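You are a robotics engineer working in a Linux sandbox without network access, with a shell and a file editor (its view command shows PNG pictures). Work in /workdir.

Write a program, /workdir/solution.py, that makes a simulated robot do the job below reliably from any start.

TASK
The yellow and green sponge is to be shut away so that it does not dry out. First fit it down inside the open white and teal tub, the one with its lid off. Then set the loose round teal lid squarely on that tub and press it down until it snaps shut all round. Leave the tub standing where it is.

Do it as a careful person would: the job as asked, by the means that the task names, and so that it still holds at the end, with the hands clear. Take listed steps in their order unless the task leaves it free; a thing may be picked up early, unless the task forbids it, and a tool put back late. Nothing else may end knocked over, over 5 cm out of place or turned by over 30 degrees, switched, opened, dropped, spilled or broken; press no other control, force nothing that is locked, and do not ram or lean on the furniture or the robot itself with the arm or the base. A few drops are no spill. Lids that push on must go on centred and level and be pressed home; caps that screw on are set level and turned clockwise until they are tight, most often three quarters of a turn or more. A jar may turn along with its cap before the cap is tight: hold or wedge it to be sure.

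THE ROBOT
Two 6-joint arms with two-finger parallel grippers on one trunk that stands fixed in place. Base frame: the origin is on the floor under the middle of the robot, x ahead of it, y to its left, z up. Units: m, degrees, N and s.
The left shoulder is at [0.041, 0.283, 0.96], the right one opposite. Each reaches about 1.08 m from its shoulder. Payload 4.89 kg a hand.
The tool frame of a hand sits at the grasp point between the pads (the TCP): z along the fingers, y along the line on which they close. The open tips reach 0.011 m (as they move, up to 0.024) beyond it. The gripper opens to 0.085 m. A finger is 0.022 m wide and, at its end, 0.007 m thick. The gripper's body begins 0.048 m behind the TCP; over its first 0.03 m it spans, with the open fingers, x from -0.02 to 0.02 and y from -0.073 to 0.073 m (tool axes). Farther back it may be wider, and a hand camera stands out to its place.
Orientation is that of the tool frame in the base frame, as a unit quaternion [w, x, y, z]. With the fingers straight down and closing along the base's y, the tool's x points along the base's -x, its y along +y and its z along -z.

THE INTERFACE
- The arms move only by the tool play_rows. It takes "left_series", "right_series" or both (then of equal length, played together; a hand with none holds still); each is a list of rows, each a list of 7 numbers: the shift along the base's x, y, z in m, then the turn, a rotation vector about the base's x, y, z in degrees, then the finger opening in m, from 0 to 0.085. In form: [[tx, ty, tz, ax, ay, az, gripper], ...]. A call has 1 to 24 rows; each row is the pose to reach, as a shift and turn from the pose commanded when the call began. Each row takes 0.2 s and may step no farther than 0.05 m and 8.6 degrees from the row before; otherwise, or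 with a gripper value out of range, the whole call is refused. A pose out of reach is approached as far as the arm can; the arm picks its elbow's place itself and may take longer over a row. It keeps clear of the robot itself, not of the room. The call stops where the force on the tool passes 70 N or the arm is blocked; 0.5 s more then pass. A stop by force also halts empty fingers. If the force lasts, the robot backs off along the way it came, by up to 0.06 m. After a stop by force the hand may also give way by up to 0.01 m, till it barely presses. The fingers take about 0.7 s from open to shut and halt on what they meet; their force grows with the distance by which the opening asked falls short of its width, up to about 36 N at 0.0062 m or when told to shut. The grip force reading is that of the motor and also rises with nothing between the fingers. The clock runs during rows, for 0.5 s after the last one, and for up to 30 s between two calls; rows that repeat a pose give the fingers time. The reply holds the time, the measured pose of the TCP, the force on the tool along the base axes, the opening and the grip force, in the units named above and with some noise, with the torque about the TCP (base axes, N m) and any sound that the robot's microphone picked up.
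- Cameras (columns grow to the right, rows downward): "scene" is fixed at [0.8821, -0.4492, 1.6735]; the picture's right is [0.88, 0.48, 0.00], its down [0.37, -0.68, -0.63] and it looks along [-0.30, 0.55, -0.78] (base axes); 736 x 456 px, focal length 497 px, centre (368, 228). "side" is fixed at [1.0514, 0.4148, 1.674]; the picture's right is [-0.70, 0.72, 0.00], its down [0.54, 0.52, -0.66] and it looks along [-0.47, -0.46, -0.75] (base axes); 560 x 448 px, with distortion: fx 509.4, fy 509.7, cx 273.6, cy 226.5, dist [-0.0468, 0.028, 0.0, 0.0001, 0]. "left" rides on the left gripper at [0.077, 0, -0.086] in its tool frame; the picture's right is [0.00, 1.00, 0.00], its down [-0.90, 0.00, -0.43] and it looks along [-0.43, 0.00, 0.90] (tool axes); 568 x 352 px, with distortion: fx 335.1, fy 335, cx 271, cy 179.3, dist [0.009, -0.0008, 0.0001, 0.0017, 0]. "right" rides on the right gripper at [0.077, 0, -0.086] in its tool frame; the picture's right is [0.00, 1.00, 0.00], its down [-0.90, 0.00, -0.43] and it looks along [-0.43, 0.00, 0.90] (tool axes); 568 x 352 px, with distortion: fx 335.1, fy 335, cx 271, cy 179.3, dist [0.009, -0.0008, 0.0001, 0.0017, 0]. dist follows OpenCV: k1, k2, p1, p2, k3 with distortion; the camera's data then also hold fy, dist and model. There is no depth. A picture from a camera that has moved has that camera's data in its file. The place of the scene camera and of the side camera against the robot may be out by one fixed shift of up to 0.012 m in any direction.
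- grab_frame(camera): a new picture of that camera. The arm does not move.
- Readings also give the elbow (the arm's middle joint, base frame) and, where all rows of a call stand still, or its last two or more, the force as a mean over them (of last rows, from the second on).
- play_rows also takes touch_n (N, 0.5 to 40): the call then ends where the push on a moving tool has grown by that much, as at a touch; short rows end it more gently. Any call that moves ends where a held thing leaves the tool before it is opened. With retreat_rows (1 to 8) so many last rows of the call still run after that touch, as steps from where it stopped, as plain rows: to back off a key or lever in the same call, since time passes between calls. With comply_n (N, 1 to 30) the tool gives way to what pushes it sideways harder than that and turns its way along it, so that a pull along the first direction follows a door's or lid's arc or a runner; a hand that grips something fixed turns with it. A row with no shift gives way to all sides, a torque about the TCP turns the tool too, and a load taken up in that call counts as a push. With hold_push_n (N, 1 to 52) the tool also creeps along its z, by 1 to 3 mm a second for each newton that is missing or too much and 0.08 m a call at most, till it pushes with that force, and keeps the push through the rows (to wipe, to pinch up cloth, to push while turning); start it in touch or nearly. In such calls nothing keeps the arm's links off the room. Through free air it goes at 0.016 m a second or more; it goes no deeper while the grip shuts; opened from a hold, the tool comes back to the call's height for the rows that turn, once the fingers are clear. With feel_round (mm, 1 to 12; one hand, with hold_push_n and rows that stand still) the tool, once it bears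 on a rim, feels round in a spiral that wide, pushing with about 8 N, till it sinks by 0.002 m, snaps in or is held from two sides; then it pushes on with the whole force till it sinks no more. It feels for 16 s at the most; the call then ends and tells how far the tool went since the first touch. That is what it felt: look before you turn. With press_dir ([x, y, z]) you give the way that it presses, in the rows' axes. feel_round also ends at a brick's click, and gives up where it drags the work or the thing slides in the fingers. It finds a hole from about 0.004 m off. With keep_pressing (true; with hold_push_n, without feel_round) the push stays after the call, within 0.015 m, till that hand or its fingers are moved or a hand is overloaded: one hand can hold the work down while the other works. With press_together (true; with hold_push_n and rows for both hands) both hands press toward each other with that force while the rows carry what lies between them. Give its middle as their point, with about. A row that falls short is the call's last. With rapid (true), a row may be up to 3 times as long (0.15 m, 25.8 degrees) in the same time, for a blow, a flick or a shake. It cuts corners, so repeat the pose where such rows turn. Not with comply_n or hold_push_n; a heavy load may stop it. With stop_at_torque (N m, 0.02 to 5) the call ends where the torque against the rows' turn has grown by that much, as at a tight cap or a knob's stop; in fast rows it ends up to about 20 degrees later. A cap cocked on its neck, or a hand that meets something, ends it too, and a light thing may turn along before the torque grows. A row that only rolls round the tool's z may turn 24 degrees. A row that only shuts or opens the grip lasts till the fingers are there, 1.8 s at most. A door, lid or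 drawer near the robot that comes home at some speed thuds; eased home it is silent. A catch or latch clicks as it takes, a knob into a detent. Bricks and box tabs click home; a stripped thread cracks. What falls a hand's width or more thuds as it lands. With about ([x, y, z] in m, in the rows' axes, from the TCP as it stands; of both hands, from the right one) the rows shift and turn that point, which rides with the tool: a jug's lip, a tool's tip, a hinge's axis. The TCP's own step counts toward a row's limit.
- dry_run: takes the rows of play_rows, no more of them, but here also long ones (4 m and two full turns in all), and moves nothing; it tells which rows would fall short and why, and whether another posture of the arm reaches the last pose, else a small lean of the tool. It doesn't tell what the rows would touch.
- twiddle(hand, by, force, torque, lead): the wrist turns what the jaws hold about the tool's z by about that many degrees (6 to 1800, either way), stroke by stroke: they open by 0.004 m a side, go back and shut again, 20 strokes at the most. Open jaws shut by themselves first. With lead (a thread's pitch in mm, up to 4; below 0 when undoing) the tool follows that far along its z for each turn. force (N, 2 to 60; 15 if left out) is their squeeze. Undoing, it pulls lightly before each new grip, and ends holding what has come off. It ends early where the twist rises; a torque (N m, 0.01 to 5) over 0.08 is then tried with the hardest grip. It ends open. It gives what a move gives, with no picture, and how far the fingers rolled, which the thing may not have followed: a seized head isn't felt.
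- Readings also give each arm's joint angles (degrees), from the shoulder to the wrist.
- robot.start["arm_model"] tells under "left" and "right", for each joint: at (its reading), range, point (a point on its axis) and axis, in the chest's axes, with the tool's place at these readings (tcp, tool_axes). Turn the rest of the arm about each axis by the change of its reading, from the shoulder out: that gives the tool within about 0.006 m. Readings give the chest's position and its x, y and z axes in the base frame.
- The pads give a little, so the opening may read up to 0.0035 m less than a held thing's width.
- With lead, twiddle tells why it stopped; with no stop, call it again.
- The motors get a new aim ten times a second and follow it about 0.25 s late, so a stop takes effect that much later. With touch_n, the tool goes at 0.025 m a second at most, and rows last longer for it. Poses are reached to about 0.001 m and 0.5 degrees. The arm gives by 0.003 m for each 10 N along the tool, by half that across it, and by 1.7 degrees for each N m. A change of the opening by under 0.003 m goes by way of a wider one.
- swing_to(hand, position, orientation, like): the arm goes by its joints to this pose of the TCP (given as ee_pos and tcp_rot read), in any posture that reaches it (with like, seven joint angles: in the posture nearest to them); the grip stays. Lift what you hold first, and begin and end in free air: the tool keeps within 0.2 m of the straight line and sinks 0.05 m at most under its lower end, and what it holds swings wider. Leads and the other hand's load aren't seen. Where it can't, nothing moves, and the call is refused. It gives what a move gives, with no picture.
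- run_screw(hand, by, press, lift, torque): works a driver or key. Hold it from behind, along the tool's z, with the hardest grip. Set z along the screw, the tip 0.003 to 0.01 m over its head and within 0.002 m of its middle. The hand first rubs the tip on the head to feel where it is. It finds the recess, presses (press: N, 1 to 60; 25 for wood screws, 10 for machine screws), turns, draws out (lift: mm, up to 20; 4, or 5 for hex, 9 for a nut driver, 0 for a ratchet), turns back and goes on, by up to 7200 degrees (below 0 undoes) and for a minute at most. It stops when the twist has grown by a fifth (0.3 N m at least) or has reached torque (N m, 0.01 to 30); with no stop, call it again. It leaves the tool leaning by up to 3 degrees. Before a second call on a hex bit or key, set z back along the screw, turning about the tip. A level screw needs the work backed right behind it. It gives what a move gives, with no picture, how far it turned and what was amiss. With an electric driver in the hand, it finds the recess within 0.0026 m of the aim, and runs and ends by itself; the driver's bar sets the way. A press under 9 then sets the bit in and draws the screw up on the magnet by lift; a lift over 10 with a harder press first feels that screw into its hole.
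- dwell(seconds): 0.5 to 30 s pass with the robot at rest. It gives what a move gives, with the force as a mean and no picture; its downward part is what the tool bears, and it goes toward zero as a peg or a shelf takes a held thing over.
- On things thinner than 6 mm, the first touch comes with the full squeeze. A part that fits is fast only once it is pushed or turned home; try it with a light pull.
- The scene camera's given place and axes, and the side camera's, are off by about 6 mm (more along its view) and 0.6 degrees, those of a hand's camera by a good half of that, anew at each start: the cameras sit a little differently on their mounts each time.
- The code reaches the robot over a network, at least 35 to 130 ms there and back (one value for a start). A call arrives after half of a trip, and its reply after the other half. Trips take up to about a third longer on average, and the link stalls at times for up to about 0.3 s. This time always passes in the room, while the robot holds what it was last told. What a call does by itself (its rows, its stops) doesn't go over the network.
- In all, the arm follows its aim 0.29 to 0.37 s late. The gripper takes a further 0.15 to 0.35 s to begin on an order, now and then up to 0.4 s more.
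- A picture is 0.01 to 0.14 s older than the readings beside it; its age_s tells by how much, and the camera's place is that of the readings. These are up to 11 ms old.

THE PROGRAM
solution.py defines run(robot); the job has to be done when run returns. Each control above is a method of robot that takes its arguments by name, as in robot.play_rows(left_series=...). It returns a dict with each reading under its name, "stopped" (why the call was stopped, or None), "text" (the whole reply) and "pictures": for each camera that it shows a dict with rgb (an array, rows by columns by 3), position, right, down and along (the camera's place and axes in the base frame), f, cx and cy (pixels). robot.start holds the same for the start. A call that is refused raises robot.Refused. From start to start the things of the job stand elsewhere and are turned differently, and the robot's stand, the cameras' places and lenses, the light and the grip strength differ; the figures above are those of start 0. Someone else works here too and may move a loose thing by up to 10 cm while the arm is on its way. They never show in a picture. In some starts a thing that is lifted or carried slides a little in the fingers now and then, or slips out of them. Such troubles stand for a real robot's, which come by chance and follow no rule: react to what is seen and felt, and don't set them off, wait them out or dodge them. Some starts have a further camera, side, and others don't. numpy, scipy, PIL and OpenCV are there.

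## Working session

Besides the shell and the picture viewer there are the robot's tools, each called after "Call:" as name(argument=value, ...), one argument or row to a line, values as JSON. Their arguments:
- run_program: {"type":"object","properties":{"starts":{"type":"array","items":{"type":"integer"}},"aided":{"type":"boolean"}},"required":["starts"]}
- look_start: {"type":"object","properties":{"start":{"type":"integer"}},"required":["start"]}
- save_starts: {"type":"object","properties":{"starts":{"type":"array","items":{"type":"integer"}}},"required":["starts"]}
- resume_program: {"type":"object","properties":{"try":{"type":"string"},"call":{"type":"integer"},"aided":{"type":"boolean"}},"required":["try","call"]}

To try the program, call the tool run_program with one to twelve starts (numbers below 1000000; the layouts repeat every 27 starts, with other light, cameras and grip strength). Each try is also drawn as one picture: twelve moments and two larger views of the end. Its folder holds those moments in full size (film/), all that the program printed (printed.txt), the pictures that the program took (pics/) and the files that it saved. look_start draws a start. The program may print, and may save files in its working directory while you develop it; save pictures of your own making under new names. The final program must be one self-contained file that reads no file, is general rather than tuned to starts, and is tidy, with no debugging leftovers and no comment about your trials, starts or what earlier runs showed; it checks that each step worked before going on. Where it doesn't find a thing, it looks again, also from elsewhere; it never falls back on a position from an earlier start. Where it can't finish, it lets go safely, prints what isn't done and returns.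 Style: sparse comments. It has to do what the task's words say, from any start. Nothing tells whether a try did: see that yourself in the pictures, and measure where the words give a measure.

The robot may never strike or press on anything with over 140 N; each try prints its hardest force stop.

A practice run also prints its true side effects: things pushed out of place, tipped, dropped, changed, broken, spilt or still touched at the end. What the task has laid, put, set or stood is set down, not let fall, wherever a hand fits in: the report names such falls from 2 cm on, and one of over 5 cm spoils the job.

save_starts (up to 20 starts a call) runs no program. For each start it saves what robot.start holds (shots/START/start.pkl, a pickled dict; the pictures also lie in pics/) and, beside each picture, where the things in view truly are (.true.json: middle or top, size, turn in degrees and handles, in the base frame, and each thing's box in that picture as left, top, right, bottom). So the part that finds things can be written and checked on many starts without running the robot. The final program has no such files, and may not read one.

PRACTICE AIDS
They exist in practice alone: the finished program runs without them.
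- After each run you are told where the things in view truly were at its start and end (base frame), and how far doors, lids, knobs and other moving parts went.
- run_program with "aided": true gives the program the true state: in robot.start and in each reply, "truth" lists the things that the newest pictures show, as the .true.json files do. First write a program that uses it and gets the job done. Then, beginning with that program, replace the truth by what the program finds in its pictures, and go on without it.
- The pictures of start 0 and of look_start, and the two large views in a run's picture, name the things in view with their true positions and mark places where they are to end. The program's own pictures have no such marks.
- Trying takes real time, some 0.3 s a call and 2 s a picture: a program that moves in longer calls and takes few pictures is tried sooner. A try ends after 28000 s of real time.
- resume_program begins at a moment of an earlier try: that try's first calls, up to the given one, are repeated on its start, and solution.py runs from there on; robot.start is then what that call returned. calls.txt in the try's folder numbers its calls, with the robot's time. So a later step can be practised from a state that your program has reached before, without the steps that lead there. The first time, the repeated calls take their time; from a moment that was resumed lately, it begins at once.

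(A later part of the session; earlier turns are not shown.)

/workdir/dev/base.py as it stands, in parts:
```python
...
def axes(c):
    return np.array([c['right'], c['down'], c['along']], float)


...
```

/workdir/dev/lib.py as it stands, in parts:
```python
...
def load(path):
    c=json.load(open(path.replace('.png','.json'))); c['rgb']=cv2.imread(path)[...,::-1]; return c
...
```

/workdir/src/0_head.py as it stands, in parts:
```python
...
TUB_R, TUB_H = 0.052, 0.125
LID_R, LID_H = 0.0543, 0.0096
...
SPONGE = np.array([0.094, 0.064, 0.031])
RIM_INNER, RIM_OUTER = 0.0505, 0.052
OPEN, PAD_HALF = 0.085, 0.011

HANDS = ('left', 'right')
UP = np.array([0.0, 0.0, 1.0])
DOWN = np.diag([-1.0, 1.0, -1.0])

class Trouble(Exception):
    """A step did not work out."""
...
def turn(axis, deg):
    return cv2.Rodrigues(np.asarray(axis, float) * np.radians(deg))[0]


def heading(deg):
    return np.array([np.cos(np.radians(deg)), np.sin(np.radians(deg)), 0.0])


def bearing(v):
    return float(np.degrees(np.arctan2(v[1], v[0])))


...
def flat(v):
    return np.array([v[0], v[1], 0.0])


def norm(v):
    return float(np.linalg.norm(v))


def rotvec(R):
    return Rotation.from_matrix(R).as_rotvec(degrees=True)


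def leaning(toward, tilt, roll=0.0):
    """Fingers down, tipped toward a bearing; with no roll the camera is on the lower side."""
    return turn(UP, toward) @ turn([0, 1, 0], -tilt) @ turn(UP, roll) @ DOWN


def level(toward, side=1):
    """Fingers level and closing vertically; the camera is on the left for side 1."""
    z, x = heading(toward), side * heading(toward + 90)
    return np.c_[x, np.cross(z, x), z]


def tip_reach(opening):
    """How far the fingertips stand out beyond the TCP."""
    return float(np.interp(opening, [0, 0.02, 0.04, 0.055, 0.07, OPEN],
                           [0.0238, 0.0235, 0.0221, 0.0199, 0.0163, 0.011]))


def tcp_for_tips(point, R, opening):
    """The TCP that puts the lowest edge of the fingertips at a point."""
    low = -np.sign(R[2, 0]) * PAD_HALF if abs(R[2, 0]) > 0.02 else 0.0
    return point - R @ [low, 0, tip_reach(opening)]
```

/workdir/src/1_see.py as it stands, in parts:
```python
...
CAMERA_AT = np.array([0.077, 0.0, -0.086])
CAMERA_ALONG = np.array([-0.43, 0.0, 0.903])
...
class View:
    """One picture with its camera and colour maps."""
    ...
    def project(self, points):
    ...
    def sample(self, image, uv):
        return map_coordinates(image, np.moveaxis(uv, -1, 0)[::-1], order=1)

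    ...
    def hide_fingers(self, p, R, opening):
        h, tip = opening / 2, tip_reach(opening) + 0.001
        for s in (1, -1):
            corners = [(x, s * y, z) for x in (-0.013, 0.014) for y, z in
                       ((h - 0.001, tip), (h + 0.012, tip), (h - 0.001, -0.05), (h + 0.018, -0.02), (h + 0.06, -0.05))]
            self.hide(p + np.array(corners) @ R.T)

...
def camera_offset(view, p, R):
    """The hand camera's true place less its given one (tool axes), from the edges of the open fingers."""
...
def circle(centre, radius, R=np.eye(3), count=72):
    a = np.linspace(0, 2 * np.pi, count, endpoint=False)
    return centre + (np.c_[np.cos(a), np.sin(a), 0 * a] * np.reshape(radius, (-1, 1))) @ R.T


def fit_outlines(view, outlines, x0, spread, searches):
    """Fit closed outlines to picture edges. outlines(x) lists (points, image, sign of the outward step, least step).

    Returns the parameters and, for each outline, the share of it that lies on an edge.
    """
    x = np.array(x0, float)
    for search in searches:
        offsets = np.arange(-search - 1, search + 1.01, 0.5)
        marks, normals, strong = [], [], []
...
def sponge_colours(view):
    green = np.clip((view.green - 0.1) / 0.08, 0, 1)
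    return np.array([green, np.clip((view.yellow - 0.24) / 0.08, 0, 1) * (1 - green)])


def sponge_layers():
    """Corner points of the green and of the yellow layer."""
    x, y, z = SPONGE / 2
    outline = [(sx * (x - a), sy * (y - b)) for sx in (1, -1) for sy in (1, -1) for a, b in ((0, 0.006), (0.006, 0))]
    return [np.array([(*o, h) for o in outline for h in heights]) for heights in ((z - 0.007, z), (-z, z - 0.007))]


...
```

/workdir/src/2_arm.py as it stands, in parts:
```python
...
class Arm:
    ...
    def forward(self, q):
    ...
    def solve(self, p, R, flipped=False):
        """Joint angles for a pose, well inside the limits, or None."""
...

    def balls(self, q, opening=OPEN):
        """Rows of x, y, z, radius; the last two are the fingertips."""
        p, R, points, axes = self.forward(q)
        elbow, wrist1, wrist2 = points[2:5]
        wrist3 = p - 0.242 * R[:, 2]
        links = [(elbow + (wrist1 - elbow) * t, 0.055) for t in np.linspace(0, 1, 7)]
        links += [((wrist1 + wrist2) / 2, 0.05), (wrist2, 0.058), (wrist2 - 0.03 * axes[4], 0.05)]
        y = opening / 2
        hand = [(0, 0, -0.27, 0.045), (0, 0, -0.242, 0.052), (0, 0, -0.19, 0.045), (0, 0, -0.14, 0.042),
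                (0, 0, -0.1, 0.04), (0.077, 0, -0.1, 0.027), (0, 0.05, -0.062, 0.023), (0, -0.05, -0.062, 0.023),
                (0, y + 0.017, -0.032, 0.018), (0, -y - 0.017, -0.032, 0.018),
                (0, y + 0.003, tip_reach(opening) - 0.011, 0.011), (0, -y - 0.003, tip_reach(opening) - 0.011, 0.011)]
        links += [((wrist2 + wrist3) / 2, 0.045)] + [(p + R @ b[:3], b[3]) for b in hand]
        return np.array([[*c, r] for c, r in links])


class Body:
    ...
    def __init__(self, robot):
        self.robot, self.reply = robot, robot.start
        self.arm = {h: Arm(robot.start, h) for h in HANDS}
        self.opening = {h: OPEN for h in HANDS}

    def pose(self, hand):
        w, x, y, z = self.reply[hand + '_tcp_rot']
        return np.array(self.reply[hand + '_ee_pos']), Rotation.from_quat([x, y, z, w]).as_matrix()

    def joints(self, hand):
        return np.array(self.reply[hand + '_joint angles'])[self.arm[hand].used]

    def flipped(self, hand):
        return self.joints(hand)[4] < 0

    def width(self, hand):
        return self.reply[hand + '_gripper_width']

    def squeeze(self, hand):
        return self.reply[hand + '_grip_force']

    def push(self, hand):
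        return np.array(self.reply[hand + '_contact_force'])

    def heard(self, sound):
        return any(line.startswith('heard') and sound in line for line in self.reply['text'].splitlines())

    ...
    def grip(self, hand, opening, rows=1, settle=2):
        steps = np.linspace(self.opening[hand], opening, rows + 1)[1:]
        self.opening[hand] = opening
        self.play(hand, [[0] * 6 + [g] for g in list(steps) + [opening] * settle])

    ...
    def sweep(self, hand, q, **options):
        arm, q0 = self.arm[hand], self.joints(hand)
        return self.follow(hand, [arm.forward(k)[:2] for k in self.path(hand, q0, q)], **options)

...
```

```bash
cd /workdir && python3 - <<'E'
s=open('src/0_head.py').read()
s=s.replace("HANDS = ('left', 'right')\n","HANDS = ('left', 'right')\nOTHER = {'left': 'right', 'right': 'left'}\n")
s=s.replace('''def rotvec(R):''','''def unit(v):
    return v / max(norm(v), 1e-9)


def slant(v):
    """The angle between a direction and the vertical."""
    return float(np.degrees(np.arccos(np.clip(unit(v)[2], -1, 1))))


def rotvec(R):''')
a=s.index('def tcp_for_tips')
s=s[:a]+'''def tcp_for_tips(point, R, opening):
    """The TCP that puts the lowest edge of the fingertips at a point."""
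    low = -np.sign(R[2, 0]) * PAD_HALF if abs(R[2, 0]) > 0.02 else 0.0
    return point - R @ [low, 0, tip_reach(opening)]

'''
open('src/0_head.py','w').write(s)

s=open('src/2_arm.py').read()
s=s.replace('''    def balls(self, q, opening=OPEN):
        """Rows of x, y, z, radius; the last two are the fingertips."""''','''    def balls(self, q, opening, load=()):
        """Rows of x, y, z, radius; the last two are the fingertips. load lists more balls, in tool axes."""''')
s=s.replace("[(p + R @ b[:3], b[3]) for b in hand]","[(p + R @ b[:3], b[3]) for b in [*load, *hand]]")
s=s.replace('''        self.opening = {h: OPEN for h in HANDS}
''','''        self.opening = {h: OPEN for h in HANDS}
        self.load = {h: () for h in HANDS}
        self.mount = {h: (np.zeros(3), 0.0) for h in HANDS}
        self.fixed_cameras = [c for c in robot.start['pictures'] if c not in HANDS]
        for hand in HANDS:
            self.view(hand)

    def view(self, camera):
        view = View(self.reply['pictures'][camera])
        if camera in HANDS:
            p, R = self.pose(camera)
            if self.mount[camera][1] < 0.55 and self.width(camera) > OPEN - 0.001:
                self.mount[camera] = max(self.mount[camera], camera_offset(view, p, R), key=lambda m: m[1])
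            view.position += R @ self.mount[camera][0]
            view.hide_fingers(p, R, self.width(camera))
        return view

    def look(self, camera):
        self.reply = self.robot.grab_frame(camera=camera)
        LOG(self, camera if camera in HANDS else 'left', 'look ' + camera, {})  # DEV
        return self.view(camera)
''')
a=s.index("    def push(self");b=s.index("    def heard(")
s=s[:a]+'''    def balls(self, hand, q=None, opening=None):
        q = self.joints(hand) if q is None else q
        return self.arm[hand].balls(q, self.opening[hand] if opening is None else opening, self.load[hand])

'''+s[b:]
s=s.replace('''        steps = np.linspace(self.opening[hand], opening, rows + 1)[1:]
''','''        if opening == self.opening[hand]:
            return
        steps = np.linspace(self.opening[hand], opening, rows + 1)[1:]
''')
open('src/2_arm.py','w').write(s)
E
cat > src/3_plan.py <<'E'

# ---------------------------------------------------------------- planning

class Planner:
    """Knows the worktop and the tub, and finds poses and ways that keep clear of them."""

    def __init__(self, body):
        self.body = body
        self.table = None
        self.edge_point, self.inward = None, None
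        self.tub = None

    def depth(self, p):
        """How far behind the worktop's front edge p lies."""
        return (np.asarray(p)[..., :3] - self.edge_point) @ self.inward

    def by_distance(self, p):
        return sorted(HANDS, key=lambda h: norm(p - self.body.arm[h].base))

    def clearance(self, hand, q, opening=None, skip=0, with_tub=True):
        """The least gap to the worktop and the tub; skip leaves out the last balls."""
        balls = self.body.balls(hand, q, opening)
        balls = balls[:len(balls) - skip]
        gap = np.ones(len(balls))
        if self.table is not None:
            gap = np.hypot(np.maximum(balls[:, 2] - self.table, 0), np.maximum(-self.depth(balls), 0))
        if self.tub is not None and with_tub:
            out = np.linalg.norm(balls[:, :2] - self.tub[:2], axis=1) - LID_R
            gap = np.minimum(gap, np.hypot(np.maximum(out, 0), np.maximum(balls[:, 2] - self.tub[2] - LID_H, 0)))
        return float((gap - balls[:, 3]).min())

    def apart(self, hand, q, theirs=None):
        """The least gap to the other arm."""
        a, b = self.body.balls(hand, q), self.body.balls(OTHER[hand], theirs)
        return float((np.linalg.norm(a[:, None, :3] - b[:, :3], axis=2) - a[:, 3:] - b[:, 3]).min())

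    def home(self, hand, flipped=False):
        arm = self.body.arm[hand]
        return arm.solve(arm.base + [0.44, -0.06 * arm.side, 0.23], level(0, arm.side) if flipped else DOWN, flipped)

    def lookout(self, hand, attempt):
        """A posture that overlooks the worktop, another one at each attempt."""
        arm = self.body.arm[hand]
        x, y, yaw = ((0.54, 0.2, 0), (0.66, 0.1, 30), (0.58, 0.0, -20))[attempt % 3]
        return arm.solve(arm.base + [x, -y * arm.side, 0.29], leaning(-yaw * arm.side, 0))

    def raised(self, hand, q):
        """The same tool axes well above the tub; a stretched arm gains the height by drawing back."""
        arm = self.body.arm[hand]
        p, R = arm.forward(q)[:2]
        if self.tub is not None:
            p[2] = max(p[2], self.tub[2] + 0.14)
        found = (arm.solve(p - back * unit(flat(p - arm.base)), R, q[4] < 0) for back in np.arange(0, 0.2, 0.03))
        return next((k for k in found if k is not None), q)

    def free_way(self, hand, q0, q1):
        room = min(0.028, self.clearance(hand, q0), self.clearance(hand, q1)) - 0.003
        gap = min(0.03, self.apart(hand, q0) - 0.003)
        return all(self.clearance(hand, q) >= room and self.apart(hand, q) >= gap for q in np.linspace(q0, q1, 16))

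    def route(self, hand, q):
        q0 = self.body.joints(hand)
        up, over, home = self.raised(hand, q0), self.raised(hand, q), self.home(hand, q[4] < 0)
        home[5] = (q0[5] + q[5]) / 2
        for route in ([q], [up, q], [over, q], [up, over, q], [up, home, over, q]):
            if all(self.free_way(hand, a, b) for a, b in zip([q0] + route, route)):
                return route
        return None

    def travel(self, hand, q, make_room=True):
        """Go to a posture through free air. False if the move was stopped."""
        body, other = self.body, OTHER[hand]
        make_room = make_room and not body.load[other]
        if body.flipped(hand) != (q[4] < 0):
            self.park(hand)
            if make_room and self.apart(hand, body.joints(hand)) < 0.2:
                self.park(other)
            body.swing(hand, self.home(hand, q[4] < 0))
        route = self.route(hand, q)
        if route is None and make_room:
            self.park(other)
            route = self.route(hand, q)
        if route is None:
            raise Trouble(f'the {hand} arm found no free way')
        return all(body.sweep(hand, k, settle=2 * (k is q)) for k in route)

    def park(self, hand):
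        q = self.home(hand, self.body.flipped(hand))
        if np.abs(q - self.body.joints(hand)).max() > 3:
            self.travel(hand, q, make_room=False)

    def viewpoints(self, hand, target, distance, busy=()):
        """Postures from which the hand's camera sees the target, the best first.

        busy lists postures of the other arm that must leave both the room and the sight free.
        """
        arm, now = self.body.arm[hand], self.body.joints(hand)
        radial = bearing(target - arm.base)
        options = [(swing, tilt, roll) for swing in (0, -30, 30, -60, 60)
                   for tilt, roll in ((0, 0), (12, 0), (24, 0), (36, 0), (35, 180), (50, 180), (65, 180))]
        options += [(0, 0, 90), (0, 0, -90)]
        found = []
        for (swing, tilt, roll), far in itertools.product(options, (1, 1.25)):
            R = leaning(radial + swing, tilt, roll)
            sight = R @ turn([0, 1, 0], 7) @ CAMERA_ALONG
            eye = target - sight * distance * far
            q = arm.solve(eye - R @ CAMERA_AT, R)
            if q is None or self.clearance(hand, q, OPEN) < 0.025 or any(self.apart(hand, q, k) < 0.035 for k in busy):
                continue
            cost = slant(-sight) + 0.15 * abs(swing) + 0.08 * abs(q[5] - now[5]) + 60 * (far - 1)
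            for k in busy:
                cost += 80 / len(busy) * hidden_share(eye, circle(target, TUB_R, count=24), self.body.balls(OTHER[hand], k))
            found.append((cost, q, sight))
        chosen = []
        for _, q, sight in sorted(found, key=lambda f: f[0]):
            if all(sight @ other < 0.97 for _, other in chosen):
                chosen.append((q, sight))
        return [q for q, _ in chosen]

    def sponge_grasps(self, hand, centre, frame):
        """Grips on one end of the sponge, leaning along it. frame holds its axes, longest first."""
        arm = self.body.arm[hand]
        standing = abs(frame[2, 0]) > 0.7
        across = 2 if abs(frame[2, 2]) < 0.7 else 1
        opening, held = min(OPEN, SPONGE[across] + 0.03), 0.55 * SPONGE[across]
        height = np.abs(frame[2]) @ SPONGE
        along = unit(flat(frame[:, 1] if standing else frame[:, 0]))
        for u, tilt, roll in itertools.product((along, -along), range(0, 61, 10), (180, 0)):
            R = leaning(bearing(u), tilt, roll)
            if standing:
                tips = centre + UP * (height / 2 - 0.02)
            else:
                tips = centre - u * (SPONGE[0] / 2 - 0.013 - 0.008 * np.sin(np.radians(tilt)))
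                tips[2] = self.table + max(height - 0.028, 0.004 + PAD_HALF * np.sin(np.radians(tilt)))
            p = tips - R[:, 2] * tip_reach(held)
            before = p - R[:, 2] * 0.045 + UP * 0.025
            qs = [arm.solve(k, R) for k in (p, before, p + UP * 0.04)]
            if any(q is None for q in qs):
                continue
            gap = min(self.clearance(hand, q, opening, skip=2) for q in qs)
            balls = arm.balls(qs[0], opening)
            if gap < 0.008 or np.linalg.norm(balls[-2:, :2] - self.tub[:2], axis=1).min() < TUB_R + 0.015:
                continue
            # Unknown things stand toward the back of the worktop, so low parts of the arm stay in front.
            low = balls[balls[:, 2] - balls[:, 3] < self.table + 0.12]
            behind = (self.depth(low) + low[:, 3]).max() - self.depth(centre)
            yield dict(hand=hand, p=p, R=R, before=before, q=qs[1], opening=opening, held=held,
                       free=SPONGE[across] + 0.004, centre=R.T @ (centre - p), frame=R.T @ frame,
                       axis=R.T @ (-UP if standing else u),
                       cost=600 * max(0.03 - gap, 0) + 300 * max(behind - 0.06, 0))

    def insertion(self, grasp):
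        """The pose that holds the gripped sponge most nearly upright in the tub, or None."""
        hand = grasp['hand']
        arm = self.body.arm[hand]
        radial = bearing(self.tub - arm.base)
        options = []
        for swing, tilt, roll in itertools.product((0, -18, 18), range(0, 46, 5), (0, 180)):
            R = leaning(radial + swing, tilt, roll)
            askew = slant(-R @ grasp['axis'])
            if askew <= 35:
                options.append((0.6 * max(askew - 12, 0) + 0.4 * tilt + 0.03 * abs(swing), radial + swing, R))
        corners = grasp['centre'] + (np.array(list(itertools.product((-0.5, 0.5), repeat=3))) * SPONGE) @ grasp['frame'].T
        fingers = [(x, grasp['free'] / 2 + y, tip_reach(grasp['free']) - back)
                   for x in (-PAD_HALF, PAD_HALF) for y, back in ((0.007, 0), (0.014, 0.028))]
        for cost, toward, R in sorted(options, key=lambda o: o[0]):
            inside = np.vstack([corners, fingers]) @ R.T
            shift = min((heading(toward) * d for d in np.arange(-0.05, 0.05, 0.001)),
                        key=lambda s: np.linalg.norm((inside + s)[:, :2], axis=1).max())
            p = self.tub + shift - UP * (0.026 + (R[:, 2] * tip_reach(grasp['free']))[2])
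            low_end = R @ (grasp['centre'] + grasp['axis'] * SPONGE[0] / 2)
            above = self.tub - flat(low_end) + UP * (0.02 - inside[:, 2].min())
            qs = [arm.solve(k, R) for k in (p, above)]
            if all(q is not None and self.clearance(hand, q, with_tub=False) > 0.01 for q in qs):
                return dict(p=p, R=R, above=above, qs=qs, cost=cost)
        return None

    def sponge_move(self, centre, frame):
        """The cheapest grip, the insertion that goes with it (None where none does) and their cost."""
        best = (None, None, np.inf)
        for hand in self.by_distance(centre):
            for grasp in self.sponge_grasps(hand, centre, frame):
                insertion = self.insertion(grasp)
                cost = grasp['cost'] + (insertion['cost'] if insertion else 100)
                if cost < best[2]:
                    best = (grasp, insertion, cost)
            if best[2] < 15:
                break
        return best

    def better_place(self, grasp, centre, frame):
        """A pose that lays the gripped sponge down where it is easier to take on end, and its cost there."""
        hand = grasp['hand']
        arm = self.body.arm[hand]
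        sideways = np.cross(UP, self.inward) * arm.side
        place = centre - self.inward * max(self.depth(centre) - 0.09, 0)
        place += sideways * max(0.17 - (place - self.tub) @ sideways, 0)
        best = (None, None, np.inf)
        for yaw, flip in itertools.product((-25, 25), (0, 180)):
            spin = turn(UP, bearing(place - arm.base) + yaw + flip - bearing(frame[:, 0]))
            p, R = place + spin @ (grasp['p'] - centre), spin @ grasp['R']
            qs = [arm.solve(k, R) for k in (p, p + UP * 0.04)]
            if all(q is not None and self.clearance(hand, q, OPEN, skip=2) > 0.008 for q in qs):
                cost = self.sponge_move(place, spin @ frame)[2]
                if cost < best[2]:
                    best = (p, R, cost)
        return best

    def pinch(self, hand, lid, face_up=True):
        """Level poses for the overhanging lid: one to look from, one in front of it and one round its edge."""
        arm = self.body.arm[hand]
        for swing in (0, 15, -15):
            R = level(bearing(self.inward) + swing * arm.side, arm.side if face_up else -arm.side)
            p = lid - R[:, 2] * (LID_R - PINCH + tip_reach(0.01))
            front = p - R[:, 2] * 0.04
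            qs = [arm.solve(k, R, True) for k in (front + UP * 0.09, front, p)]
            if all(q is not None for q in qs) and min(self.clearance(hand, q, 0.035, skip=2) for q in qs) > 0.005:
                return dict(p=p, R=R, front=front, q=qs[0])
        return None

    def pull(self, hand, lid):
        """Poses that draw the lid with two fingertips from behind till it overhangs the edge, or None."""
        arm = self.body.arm[hand]
        options = []
        for angle, tilt, roll in itertools.product(range(-45, 46, 15), range(0, 41, 10), (0, 180)):
            back = turn(UP, angle) @ self.inward
            goal = lid - back * (self.depth(lid) - LID_INSIDE) / (back @ self.inward)
            way = np.linspace(lid, goal, 8)
            room = np.linalg.norm((way - self.tub)[1:, :2], axis=1).min() - LID_R - TUB_R
            if room > 0.005:
                options.append((0.3 * abs(angle) + 0.6 * tilt + 0.05 * roll + 400 * max(0.06 - room, 0),
                                back, goal, leaning(bearing(back), tilt, roll)))
        for _, back, goal, R in sorted(options, key=lambda o: o[0]):
            # The fingers' near edges meet the lid's top edge.
            lean = np.radians(slant(-R[:, 2]))
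            reach = np.sqrt(LID_R ** 2 - (PULL_OPENING / 2) ** 2) + 0.006 * np.tan(lean) + PAD_HALF * (lean < 0.02)
            start, end = (tcp_for_tips(np.r_[(k + back * (reach + more))[:2], self.table], R, PULL_OPENING)
                          for k, more in ((lid, 0.012), (goal, 0)))
            qs = [arm.solve(k, R) for k in (start + UP * 0.05, start, (start + end) / 2, end)]
            if (all(q is not None and self.clearance(hand, q, PULL_OPENING, skip=2) > 0.012 for q in qs)
                    and self.pinch(hand, goal)):
                return dict(start=start, end=end, R=R, back=back, goal=goal, q=qs[0])
        return None

    def laying(self, hand):
        """The level tool axes for bringing the lid onto the tub, and the posture there."""
        arm = self.body.arm[hand]
        radial = bearing(self.tub - arm.base)
        for swing in (0, 15, -15, 30, -30):
            R = level(radial + swing * arm.side, arm.side)
            qs = [arm.solve(self.tub - R[:, 2] * back + UP * up, R, True) for back, up in ((0.07, 0), (0.13, 0), (0.08, 0.04))]
            if all(q is not None and self.clearance(hand, q, 0.03, with_tub=False) > 0.015 for q in qs):
                return R, qs[0]
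        raise Trouble('the tub is out of reach for the lid')

    def nudge(self, lid, beyond):
        """Poses for shut fingers that push the lid's edge till the lid is over the tub's middle, or None."""
        way = unit(flat(self.tub - lid))
        options = [(h, level(bearing(way) + s, self.body.arm[h].side), True)
                   for h in HANDS if self.body.flipped(h) for s in (0, -20, 20)]
        options += [(h, leaning(bearing(self.tub - self.body.arm[h].base), tilt), False)
                    for tilt in range(0, 46, 9) for h in self.by_distance(self.tub)]
        box = np.array(list(itertools.product((-PAD_HALF, 0, PAD_HALF), (-0.007, 0, 0.007),
                                              tip_reach(0) - np.arange(0, 0.03, 0.002))))
        for hand, R, flipped in options:
            points = box @ R.T
            low = points[:, 2].min()
            points = points[points[:, 2] < low + 0.0101]
            front = points[points @ way > (points @ way).max() - 0.002]
            tip = flat(front.mean(0)) + way * ((front @ way).max() - (front @ way).mean())
            end = self.tub - way * (LID_R - beyond) - tip - UP * (low + (0.006 if flipped else 0.004))
            start = end - way * (norm(flat(self.tub - lid)) + beyond + 0.008)
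            before = start - way * 0.015 if flipped else start + UP * 0.035
            qs = [self.body.arm[hand].solve(k, R, flipped) for k in (before, start, end)]
            if all(q is not None and self.clearance(hand, q, 0, with_tub=False) > 0.015 for q in qs):
                return dict(hand=hand, R=R, before=before, start=start, end=end, qs=qs)
        return None

    def pressing(self, spread):
        """The hand and the tool axes that reach all over the tub's mouth with the least lean."""
        for tilt, hand in itertools.product(range(0, 46, 5), sorted(self.by_distance(self.tub), key=self.body.flipped)):
            arm = self.body.arm[hand]
            out = unit(flat(self.tub - arm.base))
            R = leaning(bearing(out), tilt)
            qs = [arm.solve(tcp_for_tips(self.tub + k, R, 0), R) for k in (UP * 0.055, out * spread + UP * 0.02)]
            if all(q is not None for q in qs):
                return hand, R, qs[0]
        raise Trouble('the tub is out of reach from above')

E
python3 - <<'E'
s=open('/workdir/src/0_head.py').read()
s=s.replace("OPEN, PAD_HALF = 0.085, 0.011\n","""OPEN, PAD_HALF = 0.085, 0.011

# The lid is drawn till its middle is LID_INSIDE behind the edge, and pinched PINCH deep.
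LID_INSIDE, PINCH, PULL_OPENING = 0.019, 0.019, 0.05
""")
open('/workdir/src/0_head.py','w').write(s)
s=open('/workdir/src/1_see.py').read()
s=s.replace('''def fit_outlines(''','''def hidden_share(eye, points, balls):
    """The share of the points that the balls hide from an eye."""
    rays, centres = (points - eye)[:, None], balls[:, :3] - eye
    t = np.clip((rays * centres).sum(2) / (rays * rays).sum(2), 0, 1)
    return float((np.linalg.norm(rays * t[..., None] - centres, axis=2) < balls[:, 3]).any(1).mean())


def fit_outlines(''')
s=s.replace('''def sponge_layers():''','''def sponge_at_mouth(view, rim):
    """The areas of sponge seen within the tub's mouth and round about it, in square metres."""
    x, y = np.mgrid[-0.09:0.09:0.001, -0.09:0.09:0.001]
    uv = view.project(rim + np.stack([x, y, 0 * x], -1))
    seen = view.sample(sponge_colours(view).max(0) * view.clear, uv) > 0.5
    return [float((seen & part).sum() * 1e-6) for part in (np.hypot(x, y) < TUB_R - 0.004, np.hypot(x, y) > TUB_R + 0.004)]


def sponge_layers():''')
open('/workdir/src/1_see.py','w').write(s)
E
```

```text
(no output)
```

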